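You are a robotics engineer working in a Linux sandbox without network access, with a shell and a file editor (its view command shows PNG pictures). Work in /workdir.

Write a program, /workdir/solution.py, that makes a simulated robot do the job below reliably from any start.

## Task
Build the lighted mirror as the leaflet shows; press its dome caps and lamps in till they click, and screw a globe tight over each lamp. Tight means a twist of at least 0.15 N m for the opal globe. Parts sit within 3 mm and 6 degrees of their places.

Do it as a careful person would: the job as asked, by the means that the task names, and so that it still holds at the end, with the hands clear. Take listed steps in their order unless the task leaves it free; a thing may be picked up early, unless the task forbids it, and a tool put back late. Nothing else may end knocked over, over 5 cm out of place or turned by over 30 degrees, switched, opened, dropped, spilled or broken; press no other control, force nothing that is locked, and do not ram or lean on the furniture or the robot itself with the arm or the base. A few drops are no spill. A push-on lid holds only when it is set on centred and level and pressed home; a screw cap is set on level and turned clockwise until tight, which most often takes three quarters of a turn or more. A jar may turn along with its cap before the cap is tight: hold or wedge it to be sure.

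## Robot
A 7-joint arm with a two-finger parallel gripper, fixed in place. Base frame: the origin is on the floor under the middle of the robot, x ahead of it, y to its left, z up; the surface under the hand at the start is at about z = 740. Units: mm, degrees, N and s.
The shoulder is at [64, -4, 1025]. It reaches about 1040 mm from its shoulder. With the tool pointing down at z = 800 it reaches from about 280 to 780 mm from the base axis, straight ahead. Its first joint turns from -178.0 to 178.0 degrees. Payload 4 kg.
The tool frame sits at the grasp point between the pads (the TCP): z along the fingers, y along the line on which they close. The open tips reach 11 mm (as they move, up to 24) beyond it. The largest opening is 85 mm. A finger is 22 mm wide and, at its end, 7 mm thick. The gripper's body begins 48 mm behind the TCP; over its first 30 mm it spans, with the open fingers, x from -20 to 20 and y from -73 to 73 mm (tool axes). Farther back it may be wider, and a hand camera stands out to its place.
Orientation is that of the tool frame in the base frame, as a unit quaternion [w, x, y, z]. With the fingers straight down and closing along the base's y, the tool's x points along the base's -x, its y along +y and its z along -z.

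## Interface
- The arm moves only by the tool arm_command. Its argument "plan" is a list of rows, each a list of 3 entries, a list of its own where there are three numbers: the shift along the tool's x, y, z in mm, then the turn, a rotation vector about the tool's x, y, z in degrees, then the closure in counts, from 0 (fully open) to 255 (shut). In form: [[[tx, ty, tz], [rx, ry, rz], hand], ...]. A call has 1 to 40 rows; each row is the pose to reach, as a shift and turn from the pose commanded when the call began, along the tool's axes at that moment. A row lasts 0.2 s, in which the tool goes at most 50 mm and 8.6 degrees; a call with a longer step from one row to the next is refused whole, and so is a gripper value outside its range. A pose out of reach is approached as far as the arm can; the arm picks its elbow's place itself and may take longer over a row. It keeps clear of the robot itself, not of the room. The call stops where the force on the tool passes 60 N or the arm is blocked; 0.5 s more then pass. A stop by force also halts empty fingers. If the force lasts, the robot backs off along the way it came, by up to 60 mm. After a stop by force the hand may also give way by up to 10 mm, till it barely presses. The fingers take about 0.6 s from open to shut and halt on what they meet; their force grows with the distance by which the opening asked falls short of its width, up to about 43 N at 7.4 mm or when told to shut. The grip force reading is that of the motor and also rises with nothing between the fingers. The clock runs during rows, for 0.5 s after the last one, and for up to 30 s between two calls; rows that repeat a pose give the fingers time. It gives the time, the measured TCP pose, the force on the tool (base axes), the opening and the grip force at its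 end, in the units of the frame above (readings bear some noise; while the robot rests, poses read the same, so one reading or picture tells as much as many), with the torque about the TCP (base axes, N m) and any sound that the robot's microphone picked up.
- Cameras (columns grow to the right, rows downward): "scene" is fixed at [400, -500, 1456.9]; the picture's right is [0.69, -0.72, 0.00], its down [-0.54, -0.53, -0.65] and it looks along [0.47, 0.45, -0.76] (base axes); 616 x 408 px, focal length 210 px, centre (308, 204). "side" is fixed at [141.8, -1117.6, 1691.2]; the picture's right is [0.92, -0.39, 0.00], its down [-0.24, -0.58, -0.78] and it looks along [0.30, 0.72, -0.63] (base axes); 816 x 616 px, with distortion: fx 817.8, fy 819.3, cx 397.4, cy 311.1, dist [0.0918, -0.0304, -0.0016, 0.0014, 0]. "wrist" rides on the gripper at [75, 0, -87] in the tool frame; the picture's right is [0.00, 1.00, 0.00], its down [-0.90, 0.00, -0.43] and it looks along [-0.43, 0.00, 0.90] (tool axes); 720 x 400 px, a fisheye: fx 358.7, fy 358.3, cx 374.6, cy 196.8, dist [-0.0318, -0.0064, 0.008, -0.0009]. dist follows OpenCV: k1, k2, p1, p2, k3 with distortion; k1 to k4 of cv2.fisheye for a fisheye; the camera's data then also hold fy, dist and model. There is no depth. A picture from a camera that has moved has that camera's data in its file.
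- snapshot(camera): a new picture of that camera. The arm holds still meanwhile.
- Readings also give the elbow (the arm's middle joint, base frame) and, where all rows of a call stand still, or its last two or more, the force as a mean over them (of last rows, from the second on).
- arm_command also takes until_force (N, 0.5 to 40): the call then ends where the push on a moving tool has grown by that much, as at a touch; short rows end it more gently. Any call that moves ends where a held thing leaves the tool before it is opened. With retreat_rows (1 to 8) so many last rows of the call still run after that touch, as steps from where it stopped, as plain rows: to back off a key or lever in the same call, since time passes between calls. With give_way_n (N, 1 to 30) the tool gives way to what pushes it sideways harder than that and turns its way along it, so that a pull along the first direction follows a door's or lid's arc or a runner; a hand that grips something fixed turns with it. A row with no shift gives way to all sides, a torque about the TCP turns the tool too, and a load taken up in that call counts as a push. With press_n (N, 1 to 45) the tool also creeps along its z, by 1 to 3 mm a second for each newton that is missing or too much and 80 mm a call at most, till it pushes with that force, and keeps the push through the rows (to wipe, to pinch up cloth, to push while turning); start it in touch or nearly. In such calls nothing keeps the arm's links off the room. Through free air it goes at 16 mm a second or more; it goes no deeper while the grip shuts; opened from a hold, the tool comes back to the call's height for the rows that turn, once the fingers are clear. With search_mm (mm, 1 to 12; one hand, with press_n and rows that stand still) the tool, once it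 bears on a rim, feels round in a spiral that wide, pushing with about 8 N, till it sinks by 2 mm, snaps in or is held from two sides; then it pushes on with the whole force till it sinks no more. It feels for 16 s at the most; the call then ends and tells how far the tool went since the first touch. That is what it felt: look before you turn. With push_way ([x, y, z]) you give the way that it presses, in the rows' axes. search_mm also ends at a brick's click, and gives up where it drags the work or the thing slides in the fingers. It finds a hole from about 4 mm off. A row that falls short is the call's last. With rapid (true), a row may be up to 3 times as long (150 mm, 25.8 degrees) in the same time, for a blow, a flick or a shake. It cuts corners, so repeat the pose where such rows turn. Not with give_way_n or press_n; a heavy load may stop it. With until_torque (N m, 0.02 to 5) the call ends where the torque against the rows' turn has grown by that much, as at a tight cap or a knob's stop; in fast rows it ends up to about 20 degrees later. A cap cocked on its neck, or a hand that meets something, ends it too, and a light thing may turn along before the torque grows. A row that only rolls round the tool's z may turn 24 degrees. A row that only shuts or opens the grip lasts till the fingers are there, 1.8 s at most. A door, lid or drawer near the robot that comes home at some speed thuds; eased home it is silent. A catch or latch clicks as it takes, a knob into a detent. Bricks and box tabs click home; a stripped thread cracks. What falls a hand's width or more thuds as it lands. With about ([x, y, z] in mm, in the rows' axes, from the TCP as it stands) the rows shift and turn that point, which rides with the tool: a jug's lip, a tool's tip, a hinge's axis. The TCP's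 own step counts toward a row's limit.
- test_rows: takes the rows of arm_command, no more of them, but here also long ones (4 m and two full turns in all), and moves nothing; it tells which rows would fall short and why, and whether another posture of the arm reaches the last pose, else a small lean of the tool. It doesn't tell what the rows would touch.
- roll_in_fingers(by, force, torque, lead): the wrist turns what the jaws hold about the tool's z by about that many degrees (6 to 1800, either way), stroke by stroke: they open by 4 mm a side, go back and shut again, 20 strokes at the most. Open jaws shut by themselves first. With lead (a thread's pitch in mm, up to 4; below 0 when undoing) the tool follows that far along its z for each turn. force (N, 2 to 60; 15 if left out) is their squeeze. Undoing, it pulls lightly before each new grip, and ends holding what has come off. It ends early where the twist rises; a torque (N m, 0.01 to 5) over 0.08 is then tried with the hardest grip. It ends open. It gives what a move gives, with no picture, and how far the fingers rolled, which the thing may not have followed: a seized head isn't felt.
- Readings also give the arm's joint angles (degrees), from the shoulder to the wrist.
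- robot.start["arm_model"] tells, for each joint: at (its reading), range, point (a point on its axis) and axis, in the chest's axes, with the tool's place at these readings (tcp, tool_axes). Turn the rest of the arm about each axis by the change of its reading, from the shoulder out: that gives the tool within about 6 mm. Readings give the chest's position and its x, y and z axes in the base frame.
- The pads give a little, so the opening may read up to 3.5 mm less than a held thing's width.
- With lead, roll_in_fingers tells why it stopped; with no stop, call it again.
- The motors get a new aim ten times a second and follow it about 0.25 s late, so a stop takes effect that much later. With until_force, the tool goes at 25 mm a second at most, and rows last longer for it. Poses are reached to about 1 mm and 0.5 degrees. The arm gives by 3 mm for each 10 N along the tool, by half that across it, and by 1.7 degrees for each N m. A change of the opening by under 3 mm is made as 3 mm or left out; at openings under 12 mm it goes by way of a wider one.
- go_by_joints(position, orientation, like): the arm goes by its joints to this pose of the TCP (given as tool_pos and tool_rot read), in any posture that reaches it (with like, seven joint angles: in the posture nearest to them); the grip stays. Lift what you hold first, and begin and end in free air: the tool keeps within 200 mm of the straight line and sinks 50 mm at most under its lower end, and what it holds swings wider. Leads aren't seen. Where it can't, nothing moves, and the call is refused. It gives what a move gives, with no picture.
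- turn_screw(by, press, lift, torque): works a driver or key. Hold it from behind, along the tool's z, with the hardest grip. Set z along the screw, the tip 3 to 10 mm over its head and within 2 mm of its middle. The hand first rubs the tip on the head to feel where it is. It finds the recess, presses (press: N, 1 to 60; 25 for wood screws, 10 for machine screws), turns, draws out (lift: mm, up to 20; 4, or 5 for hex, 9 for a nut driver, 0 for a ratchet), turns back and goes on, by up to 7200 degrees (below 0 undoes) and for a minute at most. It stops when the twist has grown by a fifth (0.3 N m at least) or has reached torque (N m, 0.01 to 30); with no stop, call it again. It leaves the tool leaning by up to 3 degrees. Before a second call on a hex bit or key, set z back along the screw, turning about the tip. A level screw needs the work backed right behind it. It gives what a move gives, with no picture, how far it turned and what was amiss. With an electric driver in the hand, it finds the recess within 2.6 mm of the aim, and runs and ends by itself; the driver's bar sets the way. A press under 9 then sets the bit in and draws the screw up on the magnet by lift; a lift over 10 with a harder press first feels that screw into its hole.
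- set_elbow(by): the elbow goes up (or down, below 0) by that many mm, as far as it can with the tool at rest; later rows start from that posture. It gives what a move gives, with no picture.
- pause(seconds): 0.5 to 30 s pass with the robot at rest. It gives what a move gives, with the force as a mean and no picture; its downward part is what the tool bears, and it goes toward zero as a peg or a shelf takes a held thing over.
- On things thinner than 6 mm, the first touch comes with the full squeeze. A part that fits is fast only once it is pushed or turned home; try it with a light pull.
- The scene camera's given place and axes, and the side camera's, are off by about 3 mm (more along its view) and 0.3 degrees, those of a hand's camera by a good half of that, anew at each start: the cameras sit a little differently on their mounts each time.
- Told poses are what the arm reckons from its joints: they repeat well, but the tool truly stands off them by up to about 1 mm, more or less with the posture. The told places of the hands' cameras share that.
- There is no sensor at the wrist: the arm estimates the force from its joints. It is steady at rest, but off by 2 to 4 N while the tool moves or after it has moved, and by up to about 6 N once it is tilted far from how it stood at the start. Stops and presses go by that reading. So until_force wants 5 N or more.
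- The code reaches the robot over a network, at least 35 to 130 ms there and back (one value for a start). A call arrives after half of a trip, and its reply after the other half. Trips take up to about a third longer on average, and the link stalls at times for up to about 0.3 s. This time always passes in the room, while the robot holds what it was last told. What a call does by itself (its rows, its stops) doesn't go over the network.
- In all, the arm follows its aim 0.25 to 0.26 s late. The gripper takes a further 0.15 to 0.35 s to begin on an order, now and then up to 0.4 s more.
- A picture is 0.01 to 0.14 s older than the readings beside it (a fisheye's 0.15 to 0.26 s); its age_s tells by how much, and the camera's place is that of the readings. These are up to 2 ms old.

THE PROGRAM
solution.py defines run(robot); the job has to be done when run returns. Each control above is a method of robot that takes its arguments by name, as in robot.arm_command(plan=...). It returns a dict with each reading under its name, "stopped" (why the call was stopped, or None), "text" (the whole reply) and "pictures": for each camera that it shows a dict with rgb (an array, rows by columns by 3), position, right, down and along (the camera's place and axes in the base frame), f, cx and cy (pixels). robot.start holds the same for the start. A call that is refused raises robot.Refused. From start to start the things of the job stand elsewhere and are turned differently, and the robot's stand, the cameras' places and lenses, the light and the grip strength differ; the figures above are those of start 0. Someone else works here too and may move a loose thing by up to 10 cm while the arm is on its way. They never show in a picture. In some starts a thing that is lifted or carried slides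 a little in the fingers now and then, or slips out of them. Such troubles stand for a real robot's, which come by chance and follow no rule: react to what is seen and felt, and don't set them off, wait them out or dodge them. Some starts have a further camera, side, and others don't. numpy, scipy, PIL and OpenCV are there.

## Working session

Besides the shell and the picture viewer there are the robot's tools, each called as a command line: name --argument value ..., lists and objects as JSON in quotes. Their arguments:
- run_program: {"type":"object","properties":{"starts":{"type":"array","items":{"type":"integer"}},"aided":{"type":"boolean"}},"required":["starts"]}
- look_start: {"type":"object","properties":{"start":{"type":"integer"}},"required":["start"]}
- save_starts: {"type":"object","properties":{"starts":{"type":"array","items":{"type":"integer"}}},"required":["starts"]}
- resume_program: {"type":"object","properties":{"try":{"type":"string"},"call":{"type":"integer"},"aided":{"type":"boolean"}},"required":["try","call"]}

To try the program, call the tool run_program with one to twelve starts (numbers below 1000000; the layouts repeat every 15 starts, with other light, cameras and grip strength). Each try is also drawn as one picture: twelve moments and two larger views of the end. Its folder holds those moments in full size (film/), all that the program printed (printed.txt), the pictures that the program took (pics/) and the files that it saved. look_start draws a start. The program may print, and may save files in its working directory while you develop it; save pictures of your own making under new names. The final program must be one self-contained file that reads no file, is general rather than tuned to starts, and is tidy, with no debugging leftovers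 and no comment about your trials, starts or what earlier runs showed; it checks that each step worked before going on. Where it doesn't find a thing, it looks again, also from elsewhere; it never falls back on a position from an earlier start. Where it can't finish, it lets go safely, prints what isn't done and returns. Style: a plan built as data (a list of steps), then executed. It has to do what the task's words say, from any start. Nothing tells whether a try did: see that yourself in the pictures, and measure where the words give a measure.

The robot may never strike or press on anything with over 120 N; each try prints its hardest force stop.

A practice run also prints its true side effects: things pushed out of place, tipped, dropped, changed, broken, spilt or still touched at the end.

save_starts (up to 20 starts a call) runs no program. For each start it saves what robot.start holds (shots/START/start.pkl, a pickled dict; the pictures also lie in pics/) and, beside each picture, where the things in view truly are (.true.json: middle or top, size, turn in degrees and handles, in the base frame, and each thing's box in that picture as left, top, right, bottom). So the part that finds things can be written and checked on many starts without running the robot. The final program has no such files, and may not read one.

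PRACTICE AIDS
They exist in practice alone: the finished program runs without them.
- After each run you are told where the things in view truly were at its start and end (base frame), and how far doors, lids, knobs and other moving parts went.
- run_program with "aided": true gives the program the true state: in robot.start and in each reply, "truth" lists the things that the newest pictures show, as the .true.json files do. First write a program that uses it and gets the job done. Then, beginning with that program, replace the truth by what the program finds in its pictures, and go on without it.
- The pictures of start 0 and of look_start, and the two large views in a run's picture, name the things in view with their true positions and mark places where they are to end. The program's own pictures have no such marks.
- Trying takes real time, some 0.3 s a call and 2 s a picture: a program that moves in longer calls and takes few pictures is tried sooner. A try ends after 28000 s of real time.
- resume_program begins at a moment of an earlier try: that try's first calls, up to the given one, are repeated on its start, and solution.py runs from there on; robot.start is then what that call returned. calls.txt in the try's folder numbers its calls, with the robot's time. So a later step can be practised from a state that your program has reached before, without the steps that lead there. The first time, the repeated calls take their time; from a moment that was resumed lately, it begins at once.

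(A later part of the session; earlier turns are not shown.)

```bash
cd /workdir && cat src/10_geometry.py src/15_hand.py src/20_camera.py; cat t/dev.py t/devjob.py t/faults2.py t/faults3.py t/lg.sh; ls runs | tail -15
```

```text
# ---------------------------------------------------------------- geometry

UP = np.array([0.0, 0.0, 1.0])


def rot(vector):
    """The pose that turns by a rotation vector."""
    pose = np.eye(4)
    pose[:3, :3] = cv2.Rodrigues(np.radians(np.asarray(vector, float)))[0]
    return pose


def rot_x(angle):
    return rot([angle, 0, 0])


def rot_y(angle):
    return rot([0, angle, 0])


def rot_z(angle):
    return rot([0, 0, angle])


def shift(x, y, z):
    pose = np.eye(4)
    pose[:3, 3] = x, y, z
    return pose


def flat_pose(x, y, z, yaw):
    return shift(x, y, z) @ rot_z(yaw)


def inverse(pose):
    return np.linalg.inv(pose)


def apply(pose, points):
    return np.asarray(points, float) @ pose[:3, :3].T + pose[:3, 3]


def turn_of(pose):
    """The rotation vector of a pose."""
    return Rotation.from_matrix(pose[:3, :3]).as_rotvec(degrees=True)


def nudge(six):
    """The pose made of a shift (three numbers) and a rotation vector (three more)."""
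    return shift(*six[:3]) @ rot(six[3:6])


def raised(pose, by):
    return shift(0, 0, by) @ pose


def turned_at(pose, turn, point):
    """The pose after a turn (base axes) about a point."""
    return shift(*point) @ turn @ shift(*-np.asarray(point)) @ pose


def bearing(vector):
    return math.degrees(math.atan2(vector[1], vector[0]))


def wrap(angle, period=360.0):
    return (angle + period / 2) % period - period / 2


def norm(vector):
    return float(np.linalg.norm(vector))


def angle_between(a, b):
    return math.degrees(math.atan2(norm(np.cross(a, b)), float(np.dot(a, b))))


def swing(a, b):
    """The least turn that takes direction a to direction b."""
    axis = np.cross(a, b)
    if norm(axis) < 1e-9:
        axis = np.array([1.0, 0.0, 0.0])
    return rot(axis / norm(axis) * angle_between(a, b))


def hand_turn(heading, pitch=0.0):
    """Fingers down with the camera toward heading; a positive pitch lifts the camera's side."""
    return rot_z(heading) @ rot_y(-pitch) @ rot_x(180)


def pitch_of(tool):
    return math.degrees(math.asin(tool[2, 0]))


def lean_and_heading(pose):
    """Splits a tool pose into its lean from the vertical (a rotation vector) and its heading."""
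    lean = swing(-UP, pose[:3, 2])
    return turn_of(lean), bearing((lean.T @ pose)[:3, 0])


def box(xs, ys, zs):
    """The corners of a box given by three ranges."""
    return np.array([(x, y, z) for x in xs for y in ys for z in zs], float)


def turned_shape(*rings, count=24):
    """Points on a body of revolution about z, given as (radius, z) pairs."""
    angles = np.arange(count) * 2 * np.pi / count
    return np.array([(r * math.cos(a), r * math.sin(a), z) for r, z in rings for a in angles])


def slab(half, *zs):
    return box((-half[0], half[0]), (-half[1], half[1]), zs)


def dotted(pieces, spacing):
    """Points all over convex pieces, no two in one cube of the spacing's size."""
    shares = np.linspace(0, 1, 25)[:, None, None, None]
    points = np.vstack(list(pieces) + [(p[:, None] * shares + p * (1 - shares)).reshape(-1, 3) for p in pieces])
    return points[np.unique(np.round(points / spacing), axis=0, return_index=True)[1]]


def disc(radius):
    return (np.hypot(*np.mgrid[-radius:radius + 1, -radius:radius + 1]) <= radius + 0.3).astype(np.uint8)


def shrunk(mask, cells):
    return cv2.erode(mask.astype(np.uint8), disc(cells), borderValue=0) > 0
# ---------------------------------------------------------------- the hand's shape (tool axes)

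def tip_of(width):
    """How far the finger tips reach beyond the TCP."""
    return 24.2 - 57.15 * (1 - math.cos(math.asin((width / 2 - 5.3) / 57.15)))


def both_sides(pieces):
    return [piece * [1, side, 1] for piece in pieces for side in (1, -1)]


def pads(width):
    """The pads as they look, with their bevelled tips."""
    face = (10.93, -PAD_LENGTH), (10.93, -3.5), (8.1, 0)
    return both_sides([np.array([(side * x, width / 2 + y, tip_of(width) + z)
                                 for x, z in face for side in (1, -1) for y in (0.13, 6.68)])])


def finger_pieces(width):
    """The fingers as convex pieces, each given by its corners."""
    inner, tip = width / 2, tip_of(width)

    def prism(half, *corners):
        return np.array([(x, y, z) for x in (-half, half) for y, z in corners])

    knuckle = 62 + width * 0.08, -64 - width * 0.28
    return pads(width) + both_sides([
        prism(7.5, (inner + 7, tip - 3), (inner + 12, tip - 3), (inner + 14.5, tip - 7), (inner + 30, tip - 43),
              (inner + 7, tip - 43)),
        prism(14, (inner + 2, tip - 35), (inner + 14, tip - 35), (inner + 30, tip - 41), (inner + 33, tip - 47),
              knuckle, (inner + 2, tip - 55)),
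        prism(20, (inner + 1, tip - 50), (inner + 15, tip - 50), (knuckle[0] - 8, knuckle[1] - 12), (6, -90))])


BODY = [box((-20, 20), (-43, 43), (-48, -78)),
        turned_shape((42, -78), (42, -150), count=12),
        box((-56, 0), (-25, 25), (-85, -125)),
        box((0, 97), (-22, 22), (-84, -120)),
        box((0, 80), (-47, 47), (-135, -175)),
        turned_shape((47, -150), (47, -360), count=8)]


@lru_cache(maxsize=None)
def hand_points(width):
    """Points on the finger tips, and on all the rest of the hand."""
    tip = tip_of(width)
    full_pads = both_sides([box((-PAD_HALF, PAD_HALF), (width / 2, width / 2 + 7), (tip, tip - PAD_LENGTH))])
    pieces = finger_pieces(width)
    return dotted(full_pads + pieces[2:4], 3.5), np.vstack([dotted(pieces[4:], 10), dotted(BODY, 20)])
# ---------------------------------------------------------------- the hand's camera

class Camera:
    """What all pictures share: the lens, the camera's place on the hand, and the colour of the wood."""

    def __init__(self, picture, tool):
        u, _, vt = np.linalg.svd(np.column_stack([picture[k] for k in ("right", "down", "along")]))
        told = shift(*picture["position"])
        told[:3, :3] = u @ vt
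        self.mount = inverse(tool) @ told
        self.focal = np.array([picture["f"], picture["fy"]])
        self.centre = np.array([picture["cx"], picture["cy"]])
        self.distortion = picture["dist"]
        self.wood = np.ones(2, np.float32)


class View:
    """A fisheye picture with the place of the hand that took it."""

    def __init__(self, camera, rgb, tool, width):
        self.camera, self.rgb, self.tool, self.width = camera, np.ascontiguousarray(rgb), tool, width
        self.mirror = None      # the height of the mirror under the thing looked at
        self.plain = False      # whether white things show as blank silhouettes

    @property
    def pose(self):
        return self.tool @ self.camera.mount

    @property
    def eye(self):
        return self.pose[:3, 3]

    def project(self, points):
        pose, k = self.pose, self.camera.distortion
        local = (np.asarray(points, float) - pose[:3, 3]) @ pose[:3, :3]
        radius = np.hypot(local[..., 0], local[..., 1]) + 1e-9
        angle = np.arctan2(radius, local[..., 2])
        square = np.minimum(angle, 1.3) ** 2
        bent = angle * (1 + square * (k[0] + square * (k[1] + square * (k[2] + square * k[3]))))
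        return local[..., :2] * (bent / radius)[..., None] * self.camera.focal + self.camera.centre

    @cached_property
    def colour(self):
        """Red and blue over green: shade and exposure drop out."""
        smooth = cv2.GaussianBlur(self.rgb.astype(np.float32), (0, 0), 0.6) + 4
        return smooth[..., ::2] / smooth[..., 1:2]

    @cached_property
    def tint(self):
        """How much more red and blue than the wood each pixel holds."""
        return self.colour / self.camera.wood - 1

    @cached_property
    def light(self):
        """How bright each pixel is beside the rest of the picture."""
        green = self.rgb[..., 1].astype(np.float32)
        return green / np.percentile(green[self.clear > 0], 60)

    @cached_property
    def clear(self):
        """1 where the picture shows the room, 0 on the fingers and outside the lens."""
        height, width = self.rgb.shape[:2]
        rows, columns = np.mgrid[:height, :width]
        (cx, cy), focal = self.camera.centre, self.camera.focal[0]
        mask = ((np.hypot(columns - cx, rows - cy) < LENS_RADIUS * focal) & (rows < cy + PALM_ROW * focal))
        mask = mask.astype(np.uint8)
        for piece in finger_pieces(self.width):
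            self.paint(mask, apply(self.tool, piece), 0, margin=2)
        mask[[0, 1, -2, -1]] = mask[:, [0, 1, -2, -1]] = 0
        return mask

    def paint(self, image, points, value, margin=0):
        """Fills the outline of a convex body."""
        hull = np.round(cv2.convexHull(self.project(points).astype(np.float32))).astype(np.int32)
        cv2.fillConvexPoly(image, hull, value)
        if margin:
            cv2.polylines(image, [hull], True, value, 2 * margin)

    def without(self, bodies):
        """This view with the outlines of convex bodies left out."""
        view = copy.copy(self)
        view.tint, view.clear = self.tint, self.clear.copy()
        for body in bodies:
            self.paint(view.clear, body, 0, margin=2)
        return view

    def silhouettes(self, share, gaps):
        """This view with white things plain white and all else ground; share tells how white each pixel is."""
        view, white, to_pink = copy.copy(self), np.float32(WHITE), np.subtract(PINK, WHITE, dtype=np.float32)
        pink = (1.5 * (self.tint - white) @ to_pink / norm(to_pink) ** 2 - 0.25) * (self.tint[..., 1] > 0.05)
        share = np.clip(np.minimum(share, 1 - pink), 0, 1).astype(np.float32)
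        view.tint, view.plain = cv2.morphologyEx(share, cv2.MORPH_CLOSE, disc(gaps))[..., None] * white, True
        return view

    def on_wood(self):
        """Silhouettes for a small thing far off, whose white and yellow blend but are brighter than the wood."""
        wood = (nearness(self.tint, (0, 0), 0.1) * self.clear).astype(np.float32)
        bright = self.light * cv2.GaussianBlur(wood, (0, 0), 10) / (cv2.GaussianBlur(self.light * wood, (0, 0), 10) + 1e-4)
        share = np.maximum(np.minimum((self.tint[..., 1] - 0.04) / 0.11, (bright - 0.6) / 0.2), (bright - 1.1) / 0.2)
        return self.silhouettes(share * ~ndimage.binary_dilation(self.tint[..., 0] < CLOTH_RED, iterations=4), 2)

    def on_frame(self, glass):
        """Silhouettes for a thing on the frame; what the mirror shows is dim, and its glare is left out."""
        inside = np.zeros_like(self.clear)
        self.paint(inside, glass, 1)
        view = self.silhouettes(np.minimum((self.light - np.where(inside, 0.7, 0.45)) / 0.2, self.tint[..., 1] / 0.12), 3)
        glare = cv2.morphologyEx(inside * (self.rgb.min(-1) > 242), cv2.MORPH_OPEN, disc(1))
        view.clear, view.mirror = self.clear * (1 - cv2.dilate(glare, disc(2))), glass[:, 2].max()
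        return view

    def at(self, image, points):
        """What an image of this view's size holds where the points appear."""
        return sample(image, self.project(points)[None])[0]


def sample(image, pixels):
    """The image at pixels (rows by columns by 2), 0 outside it."""
    return cv2.remap(image, pixels.astype(np.float32), None, cv2.INTER_LINEAR)


def nearness(tints, tint, radius):
    """1 where tints are this tint, falling to 0 beyond radius."""
    return np.clip(1.5 - np.linalg.norm(tints[..., :2] - np.float32(tint), axis=-1) / radius, 0, 1)


def wood_colour(views):
    """The warmest of the common colours of these pictures."""
    colours = np.concatenate([v.colour[(v.clear > 0) & (v.light > 0.6)][::7] for v in views])
    counts = cv2.GaussianBlur(np.histogram2d(*colours.T, bins=200, range=[(0, 2)] * 2)[0], (0, 0), 2)
    peaks = np.argwhere((counts >= cv2.dilate(counts, disc(5))) & (counts > 0.3 * counts.max()))
    wood = (max(peaks, key=lambda peak: peak[0] - peak[1]) + 0.5) / 100
    return np.median(colours[np.abs(colours - wood).max(1) < 0.07], 0).astype(np.float32)
import pickle, time
np.set_printoptions(precision=2,suppress=True,linewidth=200)
LOG=open('log.txt','w',buffering=1)
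def log(*a): print(*a,file=LOG)
class Spy:
    """logs the calls and keeps the pictures"""
    def __init__(s,robot): s.r=robot; s.start=robot.start; s.Refused=robot.Refused; s.n=0; s.last=robot.start; s.t0=time.time(); s.tag=''; s.truth=robot.start.get('truth')
    def __getattr__(s,name):
        def f(**k):
            s.n+=1; t=time.time()
            try: o=getattr(s.r,name)(**k)
            except s.Refused as e: s.n-=1; log('REFUSED',name,e); raise
            if name=='snapshot':
                p=dict(o['pictures'][k['camera']]); rgb=p.pop('rgb')
                cv2.imwrite('v%04d.png'%s.n,np.ascontiguousarray(rgb[:,:,::-1]))
                pickle.dump(dict(picture=p,truth=o.get('truth'),tag=s.tag,state={a:b for a,b in s.last.items() if a not in('pictures','truth')}),open('v%04d.pkl'%s.n,'wb'))
                s.truth=o.get('truth'); log('#%d snap %s'%(s.n,s.tag))
            elif name=='test_rows':
                if 'short' in o['text']: log('!!! #%d test'%s.n,o['text'])
            elif 'tool_pos' in o:
                s.last=o
                std=('time','tool_pos','tool_rot','force','wrist_torque','width','gripper_force','joint angles','elbow','chest','joints allow','mean force')
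                extra=[l.replace("the force on the tool changed by as much as was asked; the commanded pose now lies on the row's line, as far along as the tool got",'TOUCH') for l in o['text'].split('\n') if not l.startswith(std)]
                log('#%d'%s.n,name[:4],len(k.get('plan',[])),{a:b for a,b in k.items() if a not in('plan','position','orientation','like','push_way')} or '','t',o['time'],'r%.0f'%(time.time()-s.t0),o['tool_pos'],'F',o['force'],'Tz',o['wrist_torque'][2],'w',o['width'],'j',[round(j) for j in o['joint angles']],*extra)
            return o
        return f
CAM=shift(75.2,0,-87.5)@np.array([[0,-.9024,-.4309,0],[1,0,0,0],[0,-.4309,.9024,0],[0,0,0,1]])
def aimed(pt,dist,heading,pitch):
    R=hand_turn(heading,pitch); c=R@CAM
    return shift(*(np.array(pt,float)-dist*c[:3,2]-c[:3,3]))@R
import sys,traceback,inspect as _insp
_run=run
B=None
def loc(p): return apply(inverse(B.table.frame),p).round(1)
def truth_near(c,name=''):
    ts=[t for t in (B.arm.robot.truth or []) if name in t['name']]
    if not ts: return ''
    t=min(ts,key=lambda t:norm(t['centre']-c)); return 'dTRUE %s tilt %s yaw %s'%((c-t['centre']).round(1),t['tilt'],t['yaw'])
def hook(owner,name,after=None,before=None):
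    f=getattr(owner,name) if owner is not None else globals()[name]
    static=owner is not None and isinstance(_insp.getattr_static(owner,name),staticmethod)
    def g(*a,**k):
        if before: before(*a,**k)
        r=f(*a,**k)
        if after: after(r,*a,**k)
        return r
    if owner is None: globals()[name]=g
    else: setattr(owner,name,staticmethod(g) if static else g)
def _init(r,s,robot):
    global B; B=s
def dpart(p): return '%s %s tilt %.1f like %.2f %s'%(p.kind.name,loc(p.centre),p.tilt,p.likeness,truth_near(p.centre,p.kind.name))
def dhold(h): return 'hold %s alpha %.1f skew %.1f roll %.1f'%(apply(h.pose,(0,0,h.kind.middle)).round(2),h.pitch,math.degrees(math.asin(h.pose[1,2])),wrap(math.degrees(math.atan2(h.pose[1,0],h.pose[1,1])),180))
def dtool(t): return 'at %s head %d pitch %d'%(loc(t[:3,3]),wrap(bearing(t[:3,1])+90-bearing(B.table.frame[:3,0])),math.degrees(math.asin(t[2,0])))
def _read(r,T,views,wanted):
    log('= table',T.frame[:3,3].round(1),[(k.name,sum(p.kind is k for p in T.loose),n) for k,n in wanted.items()],[n for n in('pane','board','rack','leaflet') if getattr(T,n) is None],'mount',B.arm.camera.mount[:3,3].round(2),'weak',[(p.kind.name,loc(p.centre),round(p.likeness,2)) for p in T.loose if p.likeness<.7])
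    pickle.dump(dict(vars(B.arm.camera)),open('cam.pk','wb'))
def tag(t):
    def f(s,*a,**k): s.arm.robot.tag=t
    return f
hook(Builder,'__init__',_init)
hook(Table,'read',_read)
hook(Builder,'find_frame',None,tag('first')); hook(Builder,'survey',None,tag('survey')); hook(Builder,'lay_pane',None,tag('pane'))
hook(Builder,'inspect',lambda r,s,p:(log('= inspected',dpart(p)),tag('hover')(s)),lambda s,p:tag('part %s %d %d %d'%(p.kind.name.split()[1],*p.centre))(s))
def held_truth(s):
    h=s.hold; T=s.arm.pose; c=apply(T@h.pose,(0,0,{CAP:7,LAMP:16,GLOBE:23}.get(h.kind,11)))
    ts=[t for t in (s.arm.robot.truth or []) if (h.kind.name if h.kind else 'pane') in t['name']]
    if not ts: return
    t=min(ts,key=lambda t:norm(t['centre']-c))
    if norm(t['centre']-c)<30: log('= truth-hold in tool axes',((t['centre']-c)@T[:3,:3]).round(1),'tilt %s (mine %.1f) yaw %s (mine %.1f)'%(t['tilt'],angle_between((T@h.pose)[:3,2],UP),t['yaw'],bearing((T@h.pose)[:3,0])))
def _look(r,a):
    if B.hold is not None:
        held_truth(B)
        if B.hold.kind: pickle.dump((B.hold.kind.name,B.hold.pose,B.hold.width),open('h%04d.pk'%(a.robot.n),'wb'))
hook(Arm,'look',_look)
hook(Builder,'look_at_hold',lambda r,s:log('= held',dhold(s.hold)),lambda s:tag('held')(s))
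hook(None,'refine',lambda r,v,p,side,slack:log('= refine',dpart(r),'moved',(r.centre-p.centre).round(1)))
def _grasp(r,s,part,relief,to_use=True,limit=0):
    if sys._getframe(2).f_code.co_name=='take': log('= grasp %.2f'%r.cost,r.tool is not None and '%s open %d %s %s'%(dtool(r.tool),r.opening,dhold(r.hold),r.hold.ready))
hook(Planner,'grasp',_grasp)
hook(Planner,'resting_place',lambda r,*a:log('= rest %.2f'%r.cost,dtool(r.tool)))
hook(Table,'fit_frame',lambda r,T,*a,**k:log('= frame fit %.2f'%r[1],(inverse(T.frame)@r[0])[:3,3].round(2),turn_of(inverse(T.frame)@r[0]).round(2),truth_near(r[0][:3,3],'frame')))
hook(Table,'fit_pane',lambda r,v,g,*a,**k:log('= pane fit %.2f'%r[1],(inverse(g)@r[0])[:3,3].round(2),turn_of(inverse(g)@r[0]).round(2),truth_near(r[0][:3,3],'pane')))
hook(Builder,'present',lambda r,s:log('= present',r[0][1],dtool(r[2])))
hook(Arm,'lower',lambda r,s,g,*a,**k:log('= lowered %.1f'%r,(s.pose[:2,3]-g[:2,3]).round(1)))
hook(Planner,'raking',lambda r,*a:log('= rake %.2f'%r.cost,dtool(r.tool),r.way))
hook(Builder,'twist',lambda r,*a:log('= twist %.0f'%r))
hook(Builder,'carry_out',None,lambda s,a,k:log('=== STEP',a.__name__,k and k.name,'call',s.arm.robot.n))
def _trouble(s,*a):
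    Exception.__init__(s,*a); log('!!! TROUBLE',*a)
Trouble.__init__=_trouble
def run(robot):
    robot=Spy(robot)
    try: _run(robot)
    except Exception: log(traceback.format_exc()); raise
_follow=Arm.follow; _rng=[]
def _f(s,poses,rest=2,**o):
    poses=list(poses); h=B.hold if B else None
    if not _rng: _rng.append(np.random.default_rng(int(abs(s.robot.start['tool_pos'][0])*10)))
    rng=_rng[0]
    if h is not None and h.kind is not None and not o and norm(poses[-1][:2,3]-s.aim[:2,3])>120 and B.table.on_frame(poses[-1][:3,3]) and rng.random()<.10:
        share=rng.uniform(.5,1); total=norm(poses[-1][:2,3]-s.aim[:2,3])
        k=next(i for i,p in enumerate(poses) if norm(poses[-1][:2,3]-p[:2,3])<=(1-share)*total)
        _follow(s,poses[:k+1],rest=1); c=s.closure; s.open(h.width+6); s.closure=c; s.stay()
        log('= DROPPED',h.kind and h.kind.name,loc(s.pose[:3,3]))
        raise Trouble('drop')
    return _follow(s,poses,rest,**o)
Arm.follow=_f
_present=Builder.present; _let=set()
def _p(s):
    r=_present(s); h=s.hold
    if h.kind not in _let:
        _let.add(h.kind); c=s.arm.closure; s.arm.open(h.width+6); s.arm.closure=c; s.arm.stay()
        log('= DROPPED at hover',h.kind.name,loc(s.arm.pose[:3,3]))
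        raise Trouble('drop')
    return r
Builder.present=_p
#!/bin/bash
# t/lg.sh RUN from to : log lines between calls
awk -v a=${2:-0} -v b=${3:-99999} '/^#/{n=substr($1,2)+0} n>=a && n<=b' /workdir/runs/$1/log.txt | grep -v '^#[0-9]* snap ' | sed -e 's/ Tz [-0-9.]*//;s/, /,/g;s/ arm_//;s/  */ /g;s/stopped: //' -e "s/'until_force'/uf/" | cut -c1-${W:-210}
021_start41
021_start42
021_start43
021_start44
022_start46
022_start47
022_start48
022_start50
022_start52
022_start54
022_start55
022_start56
022_start57
022_start58
022_start59
```

```bash
cd /workdir && grep -n "STEP\|TROUBLE\|DROPPED\|REFUSED" runs/022_start46/log.txt | cut -c1-140 | head -60; echo; grep -n "STEP\|TROUBLE\|DROPPED\|REFUSED" runs/022_start47/log.txt | cut -c1-160 | head -50
```

```text
1:=== STEP lay_pane None call 0
61:=== STEP press_in dome cap call 47
71:!!! TROUBLE the dome cap is not where it was
130:= DROPPED at hover dome cap [75.7 59.2 66.8]
131:!!! TROUBLE drop
189:=== STEP press_in dome cap call 179
210:= DROPPED dome cap [-64.3 -66.3  73.9]
211:!!! TROUBLE drop
269:=== STEP press_in dome cap call 257
290:= DROPPED dome cap [ -45.6 -181.5   90.5]
291:!!! TROUBLE drop
378:=== STEP press_in dome cap call 360
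407:!!! TROUBLE the hand has slid off the place
466:!!! TROUBLE the arm stopped in row 23: the held thing left the tool; the commanded pose is now the measured one
551:=== STEP press_in capsule lamp call 529
605:= DROPPED at hover capsule lamp [ 85.5 -96.5  76.2]
606:!!! TROUBLE drop
697:=== STEP press_in capsule lamp call 658
729:=== STEP press_in capsule lamp call 681
788:=== STEP press_in capsule lamp call 726
846:=== STEP press_in capsule lamp call 770
904:=== STEP press_in capsule lamp call 814
919:!!! TROUBLE what the hand held has slipped out
964:!!! TROUBLE the arm stopped in row 5: the held thing left the tool; the commanded pose is now the measured one
1176:!!! TROUBLE could not get a good hold of a capsule lamp
1389:!!! TROUBLE could not get a good hold of a capsule lamp
1601:!!! TROUBLE could not get a good hold of a capsule lamp
1818:!!! TROUBLE could not get a good hold of a capsule lamp
2027:!!! TROUBLE could not get a good hold of a capsule lamp
2243:!!! TROUBLE could not get a good hold of a capsule lamp

1:=== STEP lay_pane None call 0
62:=== STEP press_in dome cap call 48
88:= DROPPED at hover dome cap [78.6 59.8 67.6]
89:!!! TROUBLE drop
139:= DROPPED dome cap [ 34.1 -81.6  73.5]
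140:!!! TROUBLE drop
196:!!! TROUBLE the hand has slid off the place
264:!!! TROUBLE the arm stopped in row 18: the force on the tool passed its limit at 61 N (the readings are from after the stop); the commanded pose is now the 
325:REFUSED go_by_joints it found no way there; nothing moved
332:REFUSED go_by_joints it found no way there; nothing moved
339:REFUSED go_by_joints it found no way there; nothing moved
346:REFUSED go_by_joints it found no way there; nothing moved
397:!!! TROUBLE the arm stopped in row 15: the held thing left the tool; the commanded pose is now the measured one
446:= DROPPED dome cap [ 80.3 -61.9  74.4]
447:!!! TROUBLE drop
507:=== STEP press_in dome cap call 515
514:!!! TROUBLE no room for the fingers round the dome cap
550:!!! TROUBLE no room for the fingers round the dome cap
608:=== STEP press_in dome cap call 627
639:=== STEP press_in dome cap call 650
711:!!! TROUBLE the arm stopped in row 6: the held thing left the tool; the commanded pose is now the measured one
819:=== STEP press_in capsule lamp call 813
874:= DROPPED at hover capsule lamp [ 84.4 -96.3  78.9]
875:!!! TROUBLE drop
930:=== STEP press_in capsule lamp call 911
989:=== STEP press_in capsule lamp call 956
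1047:=== STEP press_in capsule lamp call 1000
1105:!!! TROUBLE the capsule lamp did not click
1179:=== STEP press_in capsule lamp call 1117
1229:= DROPPED capsule lamp [-157.6  143.4  100.5]
1230:!!! TROUBLE drop
1341:=== STEP press_in capsule lamp call 1260
1401:=== STEP screw_on opal globe call 1306
1428:= DROPPED at hover opal globe [ 82.6 114.4  97.9]
1429:!!! TROUBLE drop
1525:=== STEP screw_on opal globe call 1419
1594:=== STEP screw_on opal globe call 1472
1664:=== STEP screw_on opal globe call 1527
1735:=== STEP screw_on opal globe call 1581
1807:=== STEP screw_on opal globe call 1636
```

```bash
cd /workdir && sed -n 904,1060p runs/022_start46/log.txt | grep -v '^#[0-9]* snap\|^#[0-9]* arm_ [0-9]*  t' | cut -c1-230 | head -70
```

```text
=== STEP press_in capsule lamp call 814
#815 set_ 0 {'by': 300} t 1302.5 r2568 [522.4, -202.9, 838.4] F [0.2, 0.4, -1.2] Tz -0.17 w 23.8 j [10, 54, 20, 81, 27, 68, 52] out of reach, approached as far as the arm can: row 1
= inspected capsule lamp [140.6 210.7   7.4] tilt 91.2 like 0.93 dTRUE [0.2 1.3 0.4] tilt 90 yaw -92.0
= grasp 12.27 at [143.5 210.8  26. ] head 16 pitch 14 open 50 hold [-7.57 -0.73 17.21] alpha 108.4 skew -70.0 roll -2.3 False
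= refine capsule lamp [140.3 210.4   7.4] tilt 91.2 like 0.96 dTRUE [-0.1  1.   0.4] tilt 90 yaw -92.0 moved [-0.3 -0.3  0. ]
#826 arm_ 12 {'until_force': 7.0} t 1316.9 r2590 [739.2, 104.7, 765.8] F [-0.8, 1.0, 0.5] Tz -0.1 w 51.2 j [10, 58, 5, 69, -10, 40, 16]
= lowered -0.2 [ 0.3 -0.4]
!!! TROUBLE what the hand held has slipped out
#839 set_ 0 {'by': 300} t 1330.8 r2613 [347.5, -284.2, 1020.1] F [-0.6, 0.4, -0.4] Tz -0.09 w 85.1 j [-7, 14, 47, 100, -12, 66, 13] out of reach, approached as far as the arm can: row 1
#843 set_ 0 {'by': 300} t 1334.9 r2620 [326.3, -568.8, 1020.1] F [0.4, -1.0, 0.4] Tz -0.19 w 85.1 j [-54, 44, 28, 48, -20, 86, 10] out of reach, approached as far as the arm can: row 1
= frame fit 0.78 [ 0.82 -0.95  0.21] [-0.37  0.05 -0.06] dTRUE [  0.8  -1.  -16.8] tilt 0 yaw -90.0
= table [ 596.8 -107.   740. ] [('dome cap', 0, 0), ('capsule lamp', 1, 1), ('opal globe', 6, 6)] [] mount [ 76.04   0.31 -88.53] weak []
= inspected capsule lamp [129.1 204.8   7.4] tilt 91.2 like 0.97 dTRUE [1.1 0.8 0.4] tilt 90 yaw 161.0
= grasp 13.69 at [130.5 203.5  29.4] head 0 pitch 7 open 51 hold [-4.3  -1.31 21.67] alpha 101.1 skew -70.0 roll -49.4 False
= refine capsule lamp [128.9 205.1   7.4] tilt 91.2 like 0.96 dTRUE [0.9 1.  0.4] tilt 90 yaw 161.0 moved [-0.2  0.3  0. ]
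#878 arm_ 12 {'until_force': 7.0} t 1387.2 r2712 [727.4, 96.8, 769.6] F [-0.5, 0.3, -0.2] Tz -0.05 w 52.5 j [9, 60, 1, 61, 1, 52, -8]
= lowered 0.2 [0.1 0.1]
!!! TROUBLE the arm stopped in row 5: the held thing left the tool; the commanded pose is now the measured one
= frame fit 0.74 [ 1.19 -0.27  0.45] [-0.06  0.15 -0.12] dTRUE [  1.2  -0.3 -16.6] tilt 0 yaw -90.0
= table [ 597.2 -106.3  740. ] [('dome cap', 0, 0), ('capsule lamp', 1, 1), ('opal globe', 6, 6)] [] mount [ 76.04   0.31 -88.53] weak []
= inspected capsule lamp [123.5 165.    7.2] tilt 90.4 like 0.87 dTRUE [-1.   0.5  0.2] tilt 90 yaw -148.0
= grasp inf False
= inspected opal globe [ 94.  198.1  32.5] tilt 0.0 like 0.99 dTRUE [ 0.6 -1.4  1.5] tilt 0 yaw 177.0
= grasp 3.05 at [ 94.  198.1  41.4] head -14 pitch 0 open 60 hold [0.   0.   8.88] alpha 0.0 skew 0.0 roll 15.0 True
= refine opal globe [ 93.4 198.1  32.5] tilt 0.0 like 1.00 dTRUE [ 0.  -1.4  1.5] tilt 0 yaw 177.0 moved [-0.6 -0.   0. ]
#935 arm_ 12 {'until_force': 7.0} t 1460.4 r2827 [691.3, 91.6, 781.4] F [0.4, -0.2, -0.4] Tz -0.01 w 61.1 j [13, 59, 11, 60, -11, 62, -17]
= lowered 0.0 [ 0.3 -0. ]
= truth-hold in tool axes [ 0.1 -0.4  0. ] tilt 0 (mine 0.2) yaw 177.0 (mine -0.1)
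= held hold [-0.33  0.    8.9 ] alpha 0.0 skew 0.0 roll 15.0
= rest 2.00 at [-240.4 -238.4   33.4] head -29 pitch 0
#941 arm_ 16 {'until_force': 7.0} t 1472.0 r2847 [356.6, -344.0, 773.5] F [-0.8, -0.5, -0.1] Tz -0.1 w 41.9 j [-41, 41, 13, 105, -15, 36, 33] stopped in row 15: TOUCH
= lowered 0.1 [0.3 0.2]
= inspected capsule lamp [123.7 164.9   7.6] tilt 92.3 like 0.97 dTRUE [-0.7  0.3  0.6] tilt 90 yaw -148.0
= grasp 5.28 at [116.2 176.9  27.1] head 122 pitch -7 open 24 hold [-11.55   0.    21.17] alpha 84.8 skew 0.0 roll -62.7 False
= refine capsule lamp [123.1 165.3   7.6] tilt 92.3 like 0.86 dTRUE [-1.3  0.8  0.6] tilt 90 yaw -148.0 moved [-0.6  0.4  0. ]
#955 arm_ 12 {'until_force': 7.0} t 1494.3 r2874 [714.1, 70.8, 768.1] F [-0.7, -0.9, 0.4] Tz -0.1 w 24.1 j [4, 62, -12, 58, 21, 60, 102]
= lowered 1.0 [ 0.9 -0. ]
= truth-hold in tool axes [-0.  -0.1  0.8] tilt 90 (mine 92.1) yaw -148.0 (mine 30.7)
= refine capsule lamp [123.  165.4  51.7] tilt 92.1 like 0.59 dTRUE [-0.5  0.9  0.7] tilt 90 yaw -148.0 moved [ 0.1 -0.1  0. ]
= held hold [-11.12   0.    22.06] alpha 84.8 skew 0.0 roll -65.8
= rest 5.28 at [-157.6  234.4   27.6] head -59 pitch -5
#962 arm_ 16 {'until_force': 7.0} t 1508.0 r2898 [440.2, 127.9, 768.9] F [-0.4, 1.0, 0.9] Tz -0.05 w 13.9 j [29, 39, 21, 115, -34, 34, -42] stopped in row 13: TOUCH
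= lowered 1.3 [ 0.1 -0.5]
= inspected capsule lamp [-163.8  244.7    7.1] tilt 90.2 like 0.98 dTRUE [ 0.9 -1.3  0.1] tilt 90 yaw 30.0
= grasp 3.19 at [-163.7  244.4   26.2] head 120 pitch -7 open 32 hold [ 2.77 -0.   18.86] alpha -97.7 skew -0.0 roll -64.1 False
= refine capsule lamp [-164.2  244.6    7.1] tilt 90.2 like 0.96 dTRUE [ 0.5 -1.3  0.1] tilt 90 yaw 30.0 moved [-0.4 -0.   0. ]
#976 arm_ 12 {'until_force': 7.0} t 1526.6 r2923 [434.0, 138.7, 766.1] F [0.1, -0.2, 0.8] Tz 0.01 w 32.3 j [19, 39, -10, 116, 30, 28, 67]
= lowered -0.1 [0.3 0.2]
```

```bash
cd /workdir && sed -n '165,200p;240,268p;315,330p' runs/022_start47/log.txt | grep -v '^#[0-9]* snap' | sed -e 's/ Tz [-0-9.]*//;s/, /,/g;s/ arm_//;s/  */ /g' | cut -c1-250
```

```text
#162 9 t 253.3 r490 [724.2,-406.6,1008.9] F [-0.3,0.0,-3.8] w 85.1 j [-33,42,-2,65,2,33,-2]
= frame fit 0.68 [ 0.98 -0.89 0.46] [ 0.13 -0.25 -0.06] dTRUE [ 1. 0.1 -16.5] tilt 0 yaw -90.0
= table [601. -4.9 740. ] [('dome cap',4,4),('capsule lamp',6,6),('opal globe',6,6)] [] mount [ 75.38 0.85 -90.82] weak [('dome cap',array([80.7,59.9,28.6]),0.6)]
#165 13 t 282.3 r566 [543.7,-58.2,831.6] F [1.3,-1.2,-0.1] w 85.1 j [-48,40,-39,118,9,8,41]
#167 set_ 0 {'by': 300} t 286.0 r571 [544.0,-59.0,831.8] F [0.3,-2.2,-0.5] w 85.1 j [-32,34,-14,119,-61,17,108] out of reach,approached as far as the arm can: row 1
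#169 9 t 288.6 r574 [654.7,-192.2,814.2] F [1.9,-0.5,3.5] w 85.1 j [-42,66,-10,56,-35,76,120]
= inspected dome cap [ 35.6 -106.4 29. ] tilt 0.0 like 0.68 dTRUE [0.5 0.7 0. ] tilt 180 yaw -66.0
= grasp 1.00 at [ 28.4 -108.3 48.4] head 15 pitch 0 open 33 hold [ 7.5 0. 19.44] alpha -0.0 skew 0.0 roll -15.0 True
#172 12 t 293.2 r582 [629.2,-113.4,829.4] F [-0.9,0.9,-0.6] w 33.2 j [1,50,24,75,-21,60,41]
= refine dome cap [ 31.8 -106.9 29. ] tilt 0.0 like 0.92 dTRUE [-3.3 0.1 0. ] tilt 180 yaw -66.0 moved [-3.8 -0.6 0. ]
#174 3 t 294.7 r586 [625.0,-113.8,818.3] F [-0.4,0.4,1.4] w 33.2 j [1,50,24,76,-22,58,42]
#175 12 {'until_force': 7.0} t 297.7 r589 [625.2,-114.0,788.4] F [0.6,0.2,1.9] w 33.2 j [0,52,23,77,-22,55,42]
= lowered -0.0 [-0.2 -0.2]
#176 1 t 299.2 r591 [624.9,-113.5,788.0] F [-0.1,0.6,0.3] w 15.6 j [1,52,23,77,-22,55,42]
#177 5 t 300.8 r594 [625.1,-113.7,833.0] F [-0.4,0.8,-0.3] w 15.6 j [1,49,24,75,-20,60,41]
= truth-hold in tool axes [ 3.6 0.2 -0.5] tilt 179 (mine 0.1) yaw -66.0 (mine -0.1)
= held hold [ 7.67 0. 19.43] alpha -0.0 skew 0.0 roll -15.0
#180 19 t 305.6 r604 [683.3,-58.0,814.0] F [-0.4,0.5,0.2] w 15.6 j [15,62,51,63,-46,74,-74]
= truth-hold in tool axes [ 3.9 0.3 -1.5] tilt 179 (mine 0.2) yaw 174.0 (mine -119.8)
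= frame fit 0.86 [-0.58 -0.16 0.63] [-0.09 -0.04 -0.18] dTRUE [ 0.4 -0. -16.4] tilt 0 yaw -90.0
#182 3 t 307.1 r609 [681.7,-57.7,807.2] F [-1.1,0.1,-0.2] w 15.6 j [15,62,50,64,-46,73,-74]
= present (80,-60) at [ 82.2 -52.7 53.2] head -105 pitch 0
#183 13 {'until_force': 7.0} t 309.9 r614 [683.2,-58.7,798.6] F [-0.3,1.4,1.9] w 15.6 j [15,63,50,63,-46,72,-74] stopped in row 11: TOUCH
= lowered 5.4 [ 0.8 -0.6]
#184 10 {'press_n': 10,'search_mm': 3} t 319.7 r637 [684.2,-45.4,793.2] F [1.2,1.1,1.9] w 15.2 j [16,63,49,64,-45,71,-76] the tool went since the first touch: [0.9,13.4,-5.5] stopped in row 10: it sank and bears again,or is held from two sides; the c
!!! TROUBLE the hand has slid off the place
#185 5 t 321.3 r640 [684.7,-46.2,833.4] F [1.3,2.6,0.2] w 15.2 j [16,60,50,62,-43,75,-77]
= rest 2.72 at [-195.6 -229.1 26.4] head -119 pitch 0
#186 set_ 0 {'by': 300} t 328.1 r654 [684.7,-46.2,833.5] F [0.9,0.8,-0.3] w 15.2 j [-1,54,6,61,-5,66,-98] out of reach,approached as far as the arm can: row 1
#188 11 t 331.1 r660 [404.1,-233.4,797.5] F [-0.3,0.8,-0.6] w 15.2 j [-29,35,8,112,-8,34,-78]
= inspected dome cap [-206.2 -248. 7. ] tilt 0.0 like 0.62 dTRUE [1.9 1.6 0. ] tilt 180 yaw 160.0
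= grasp 1.10 at [-206.2 -246.5 26.4] head -89 pitch 0 open 33 hold [ 1.5 0. 19.44] alpha -0.0 skew 0.0 roll -90.0 True
#240 5 t 421.0 r846 [394.2,-250.3,806.1] F [0.0,0.2,0.5] w 34.3 j [-47,36,-15,110,14,36,-66]
= refine dome cap [-208.3 -246.6 7. ] tilt 0.0 like 0.99 dTRUE [-0.2 3.1 0. ] tilt 180 yaw 160.0 moved [-2.1 1.4 0. ]
#242 3 t 422.5 r850 [392.0,-248.0,796.9] F [1.3,-0.4,0.3] w 34.3 j [-47,36,-14,111,15,34,-67]
#243 12 {'until_force': 7.0} t 425.5 r853 [392.1,-248.4,766.4] F [0.2,0.1,-0.4] w 34.3 j [-46,40,-13,112,17,30,-69]
= lowered -0.0 [0.3 0. ]
#244 1 t 426.8 r855 [392.1,-248.4,766.3] F [0.3,0.0,-0.4] w 16.1 j [-46,40,-13,112,17,30,-69]
#245 5 t 428.4 r859 [391.8,-248.3,811.6] F [0.3,1.4,-0.2] w 16.1 j [-48,35,-15,110,14,37,-66]
= truth-hold in tool axes [ 3.2 -0.2 0.2] tilt 179 (mine 0.2) yaw 160.0 (mine 0.2)
= held hold [ 1.59 0. 19.4 ] alpha -0.0 skew 0.0 roll -90.0
#248 11 t 431.6 r868 [681.9,-63.1,814.6] F [-0.3,0.6,0.2] w 16.1 j [-8,55,-5,61,5,64,-117]
= truth-hold in tool axes [ 4.1 -0. -1.8] tilt 180 (mine 0.3) yaw 131.0 (mine -30.1)
= frame fit 0.92 [-0.62 -1.12 0.78] [-0.16 0.07 -0.12] dTRUE [ -0. 0.1 -16.2] tilt 0 yaw -90.0
#250 3 t 433.1 r873 [681.1,-64.7,807.3] F [0.2,1.1,1.5] w 16.1 j [-8,56,-5,62,5,63,-117]
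= present (80,-60) at [ 80.6 -58.1 53.3] head -119 pitch 0
#251 13 {'until_force': 7.0} t 436.2 r879 [680.9,-63.8,797.8] F [-0.3,1.0,1.7] w 16.1 j [-8,56,-5,62,5,62,-117] stopped in row 12: TOUCH
= lowered 4.5 [ 0.6 -0.4]
#252 23 {'until_force': 26} t 441.5 r892 [683.0,-67.0,790.0] F [-6.4,-1.7,25.8] w 15.6 j [-8,57,-4,63,4,60,-117]
= lowered -7.8 [ 2.5 -3.4]
#253 30 {'until_force': 38} t 445.7 r904 [684.4,-67.1,790.1] F [-0.8,0.7,4.1] w 15.6 j [-8,57,-4,62,4,61,-116] stops so far: 1,the hardest at 61 N stopped in row 18: the force on the tool passed its limit at 61 N (the readings are from after the stop
!!! TROUBLE the arm stopped in row 18: the force on the tool passed its limit at 61 N (the readings are from after the stop); the commanded pose is now the measured one
#254 5 t 447.3 r908 [684.8,-66.8,828.9] F [-0.8,0.2,-0.5] w 15.6 j [-8,55,-4,60,3,65,-116] stops so far: 1,the hardest at 61 N
= rest 2.98 at [-198. -274.5 26.4] head -119 pitch 0
#256 11 t 453.3 r923 [399.9,-278.5,796.9] F [0.3,0.7,-0.5] w 15.6 j [-44,38,-7,106,7,36,-88] stops so far: 1,the hardest at 61 N
#257 16 {'until_force': 7.0} t 457.1 r928 [401.1,-278.4,764.2] F [0.0,0.7,1.2] w 15.6 j [-43,41,-6,107,7,32,-87] stops so far: 1,the hardest at 61 N stopped in row 16: TOUCH
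= lowered -0.5 [-0.4 0.2]
#313 1 t 549.7 r1090 [617.4,-392.7,774.0] F [-0.9,0.8,1.5] w 16.1 j [-48,74,-48,42,-133,-78,152] stops so far: 1,the hardest at 61 N
#314 5 t 551.4 r1093 [618.0,-392.4,819.4] F [0.2,1.1,-1.4] w 16.1 j [-47,71,-49,39,-134,-82,154] stops so far: 1,the hardest at 61 N
= truth-hold in tool axes [-0.1 0.4 0.5] tilt 0 (mine 0.3) yaw 91.0 (mine -0.0)
= held hold [ 1.99 0. 18.89] alpha -0.0 skew 0.0 roll 45.0
#316 set_ 0 {'by': 300} t 553.7 r1100 [617.9,-392.3,819.4] F [-1.2,2.0,0.9] w 16.1 j [-39,65,-14,40,-167,-76,165] out of reach,approached as far as the arm can: row 1 stops so far: 1,the hardest at 61 N
#317 4 t 555.2 r1103 [617.5,-392.7,890.6] F [1.9,1.5,-0.1] w 16.1 j [-41,63,-25,33,-157,-87,163] stops so far: 1,the hardest at 61 N
#319 8 t 557.6 r1108 [419.8,-252.6,999.8] F [-0.3,0.6,1.3] w 16.1 j [-70,30,-55,89,-155,-74,147] stops so far: 1,the hardest at 61 N
#320 set_ 0 {'by': 300} t 559.7 r1112 [420.2,-252.8,1000.2] F [-0.2,2.2,-0.1] w 16.1 j [-49,22,-19,90,-172,-70,163] out of reach,approached as far as the arm can: row 1 stops so far: 1,the hardest at 61 N
REFUSED go_by_joints it found no way there; nothing moved
#321 5 t 561.5 r1117 [419.8,-253.2,1040.1] F [0.7,1.1,1.4] w 16.1 j [-56,22,-31,84,-169,-78,160] stops so far: 1,the hardest at 61 N
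= rest 3.23 at [-241.6 -396. 25.9] head -29 pitch 0
#322 set_ 0 {'by': 300} t 564.9 r1125 [419.8,-253.1,1040.1] F [0.9,1.0,1.4] w 16.1 j [-56,22,-31,84,-169,-78,160] out of reach,approached as far as the arm can: row 1 stops so far: 1,the hardest at 61 N
#323 3 t 566.2 r1127 [419.8,-253.1,1040.1] F [0.7,1.1,1.3] w 16.1 j [-56,22,-31,84,-169,-78,160] stops so far: 1,the hardest at 61 N
#325 3 t 567.6 r1130 [420.4,-253.0,1000.4] F [0.9,1.2,0.0] w 16.1 j [-61,25,-39,89,-164,-72,155] stops so far: 1,the hardest at 61 N
```

```bash
cd /workdir && sed -n 1050,1180p runs/022_start46/log.txt | grep '^= \(inspected\|grasp\|rest\|held\|truth-hold\|table\)' | cut -c1-150 | head -32; sed -n 326,398p runs/022_start47/log.txt | grep -v '^#[0-9]* snap' | sed -e 's/ Tz [-0-9.]*//;s/, /,/g;s/ arm_//;s/  */ /g;s/stops so far.*61 N//' | cut -c1-170 | tail -42
```

```text
= inspected capsule lamp [-163.8  244.7    7.1] tilt 90.2 like 0.98 dTRUE [ 0.9 -1.3  0.1] tilt 90 yaw 30.0
= grasp 3.19 at [-163.7  244.4   26.2] head 120 pitch -7 open 32 hold [ 2.77 -0.   18.86] alpha -97.7 skew -0.0 roll -64.1 False
= truth-hold in tool axes [1.  0.6 0.1] tilt 89 (mine 90.4) yaw 30.0 (mine -150.0)
= held hold [ 2.52  0.   18.86] alpha -97.7 skew 0.0 roll -62.1
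= rest 5.06 at [-198.1  439.8   25.8] head -29 pitch -7
= inspected capsule lamp [-197.1  440.     7.3] tilt 91.0 like 0.97 dTRUE [-0.9  0.2  0.3] tilt 90 yaw -120.0
= grasp 3.20 at [-197.3  440.1   26.2] head -29 pitch -7 open 32 hold [ 2.74  0.   18.67] alpha -98.5 skew 0.0 roll -61.3 False
= truth-hold in tool axes [ 0.4 -0.   0.6] tilt 90 (mine 90.9) yaw -119.0 (mine 59.6)
= held hold [ 2.93  0.   18.41] alpha -98.5 skew 0.0 roll -61.2
= rest 5.05 at [-201.9  437.5   25.5] head -89 pitch -8
= inspected capsule lamp [-201.6  438.2    7.2] tilt 89.5 like 0.97 dTRUE [0.6 1.3 0.2] tilt 90 yaw 180.0
= grasp 3.16 at [-201.5  441.7   25. ] head 89 pitch 0 open 32 hold [-3.5   0.   17.81] alpha 89.5 skew -0.0 roll -63.2 False
= truth-hold in tool axes [ 0.2 -0.4  0. ] tilt 90 (mine 89.7) yaw 179.0 (mine -0.7)
= held hold [-3.73 -0.   17.39] alpha 89.5 skew -0.0 roll -65.3
= rest 5.16 at [-202.7  442.3   24.3] head -59 pitch 0
= inspected capsule lamp [-204.   445.6    7.2] tilt 90.5 like 0.98 dTRUE [ 1.2 -1.3  0.2] tilt 90 yaw 30.0
= grasp 3.27 at [-202.2  442.5   25. ] head -60 pitch 0 open 32 hold [-3.5   0.   17.76] alpha 90.5 skew 0.0 roll -63.6 False
= truth-hold in tool axes [-1.5 -0.7 -0.5] tilt 89 (mine 90.5) yaw 30.0 (mine -150.9)
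= held hold [-4.59 -0.   17.75] alpha 90.5 skew -0.0 roll -66.6
= rest 5.29 at [-202.3  441.7   24.4] head -29 pitch 0
= inspected capsule lamp [-205.3  443.5    7.1] tilt 90.1 like 0.99 dTRUE [ 1.8 -1.3  0.1] tilt 90 yaw 60.0
= grasp 3.45 at [-199.5  440.2   26.2] head 150 pitch 7 open 32 hold [ 4.17 -0.   19.79] alpha -82.6 skew -0.0 roll -64.1 False
= truth-hold in tool axes [ 1.  -0.1 -0.1] tilt 90 (mine 90.2) yaw 60.0 (mine -119.8)
= held hold [ 3.29  0.   19.99] alpha -82.6 skew -0.0 roll -67.1
= rest 5.24 at [-202.4  440.5   26. ] head 90 pitch 7
= rest 3.55 at [-204.6 163.2 25.9] head 0 pitch 0
#334 set_ 0 {'by': 300} t 583.8 r1165 [420.4,-252.6,1039.8] F [0.5,0.5,0.3] w 16.1 j [-55,21,-29,84,-170,-77,160] out of reach,approached as far as the arm can: row 1 
#335 3 t 585.1 r1167 [420.4,-252.6,1039.8] F [0.5,0.5,0.3] w 16.1 j [-55,21,-29,84,-169,-77,160] 
#337 3 t 586.5 r1170 [420.3,-252.6,1000.2] F [-0.1,-0.1,0.5] w 16.1 j [-59,24,-36,89,-165,-71,156] 
#338 set_ 0 {'by': 300} t 587.8 r1172 [420.2,-252.6,1000.2] F [-0.1,0.5,-0.2] w 16.1 j [-52,22,-25,90,-170,-70,161] out of reach,approached as far as the arm can: row 1 
REFUSED go_by_joints it found no way there; nothing moved
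#339 3 t 590.0 r1177 [420.2,-252.7,1000.1] F [-0.2,0.6,0.0] w 85.1 j [-52,22,-25,90,-170,-70,161] heard: thud 
#341 3 t 591.4 r1179 [420.2,-252.7,1000.2] F [-0.2,0.4,-0.1] w 85.1 j [-52,22,-25,90,-170,-70,161] 
#342 go_b 0 t 603.5 r1192 [419.9,-253.2,999.5] F [2.0,1.1,0.1] w 85.1 j [-39,14,-4,100,1,56,-1] 
#344 21 t 608.6 r1198 [365.1,491.1,1022.8] F [0.1,0.5,0.0] w 85.1 j [37,37,-41,68,26,74,-17] 
#345 go_b 0 t 611.6 r1201 [364.5,491.2,1023.0] F [0.8,0.0,0.4] w 85.1 j [62,31,8,70,-4,69,3] 
#348 9 t 614.4 r1207 [399.9,219.9,1017.5] F [0.6,0.3,0.1] w 85.1 j [45,11,15,100,-4,64,4] 
#351 10 t 617.3 r1213 [409.7,-99.8,1017.9] F [1.0,1.3,-0.4] w 85.1 j [20,6,41,107,-5,63,6] 
#353 set_ 0 {'by': 300} t 618.4 r1216 [409.8,-99.6,1017.8] F [1.1,1.4,-0.3] w 85.1 j [20,6,41,107,-5,63,6] out of reach,approached as far as the arm can: row 1 
#355 10 t 621.2 r1219 [385.7,-406.3,1018.3] F [0.0,0.7,0.4] w 85.1 j [-22,32,50,79,-26,76,21] 
#357 set_ 0 {'by': 300} t 622.9 r1224 [385.9,-406.3,1018.6] F [0.0,-0.4,-0.5] w 85.1 j [-31,28,33,78,-17,73,13] out of reach,approached as far as the arm can: row 1 
#359 7 t 625.1 r1226 [539.1,-347.6,1026.8] F [0.4,1.3,-0.1] w 85.1 j [-19,27,27,80,-16,56,12] 
#362 9 t 627.9 r1231 [538.2,-78.5,1026.9] F [0.1,0.0,-1.8] w 85.1 j [4,12,17,101,-6,48,5] 
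#365 9 t 630.7 r1236 [537.9,180.4,1027.1] F [1.6,0.0,-0.7] w 85.1 j [23,15,3,96,-1,49,1] 
#368 9 t 633.4 r1241 [537.2,449.1,1026.8] F [0.8,-0.2,-0.9] w 85.1 j [42,35,-3,65,2,60,-1] 
#371 7 t 635.8 r1245 [694.6,397.1,1008.3] F [1.7,-3.1,-1.2] w 85.1 j [31,38,-1,74,0,29,0] 
#374 9 t 638.7 r1250 [682.5,156.6,1009.5] F [2.6,0.6,-1.0] w 85.1 j [15,24,1,96,-2,19,2] 
#377 8 t 641.3 r1255 [680.3,-68.4,1009.5] F [0.6,-0.9,-3.1] w 85.1 j [-3,22,5,100,-6,18,5] 
#380 8 t 643.9 r1260 [690.0,-305.8,1009.7] F [0.7,-0.5,-1.6] w 85.1 j [-21,31,8,85,-10,24,8] 
= frame fit 0.68 [ 0.33 -0.48 -0.11] [-0.04 -0.09 0. ] dTRUE [ 0.3 0.5 -17.1] tilt 0 yaw -90.0
= table [600.3 -4.5 740. ] [('dome cap',4,4),('capsule lamp',6,6),('opal globe',6,6)] [] mount [ 75.38 0.85 -90.82] weak [('dome cap',array([79.6,58.5,27.9]),0.57)]
#383 13 t 674.2 r1353 [330.5,-216.6,819.4] F [1.1,-0.1,0.6] w 85.1 j [-73,32,-28,123,-1,30,95] 
#386 7 t 676.5 r1358 [457.6,-344.0,819.6] F [-0.7,-0.4,0.1] w 85.1 j [-63,47,-23,87,2,49,90] 
= inspected dome cap [-178.9 -249.6 7. ] tilt 0.0 like 1.00 dTRUE [ 0.5 -0.1 0. ] tilt 0 yaw 97.0
= grasp 1.14 at [-174.5 -248.5 26.4] head 14 pitch 0 open 33 hold [-4.5 0. 19.44] alpha -0.0 skew 0.0 roll -15.0 True
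#389 7 t 679.5 r1364 [425.8,-252.8,806.7] F [2.5,0.9,-0.9] w 34.3 j [-37,36,-3,105,3,38,47] 
= refine dome cap [-179.4 -249.4 7. ] tilt 0.0 like 1.00 dTRUE [-0. 0.1 0. ] tilt 0 yaw 97.0 moved [-0.5 0.2 0. ]
#391 3 t 681.0 r1368 [425.1,-252.5,796.7] F [1.1,0.3,2.1] w 34.3 j [-37,38,-3,106,4,36,47] 
#392 12 {'until_force': 7.0} t 684.0 r1371 [425.7,-252.7,766.6] F [0.5,0.4,1.7] w 34.3 j [-37,41,-3,107,4,32,46] 
= lowered 0.2 [0.4 0. ]
#393 1 t 685.5 r1373 [425.6,-252.7,766.5] F [0.6,0.4,1.6] w 15.6 j [-37,41,-3,107,4,32,46] 
#394 5 t 687.1 r1376 [425.6,-252.6,811.7] F [1.1,0.2,-0.4] w 15.6 j [-37,36,-4,105,4,39,47] 
= truth-hold in tool axes [0.1 0.1 0.1] tilt 0 (mine 0.2) yaw 97.0 (mine -0.1)
= held hold [-4.87 0. 19.6 ] alpha -0.0 skew 0.0 roll -15.0
#397 15 t 690.9 r1386 [521.5,60.6,814.9] F [0.3,0.5,0.8] w 0.0 j [-5,39,-18,100,17,43,53]  stopped in row 15: the held thing left the tool; the commanded pose is now the 
!!! TROUBLE the arm stopped in row 15: the held thing left the tool; the commanded pose is now the measured one
#398 1 t 692.7 r1388 [521.3,60.5,814.7] F [0.3,0.6,0.8] w 7.9 j [-5,39,-18,100,17,43,53] 
```

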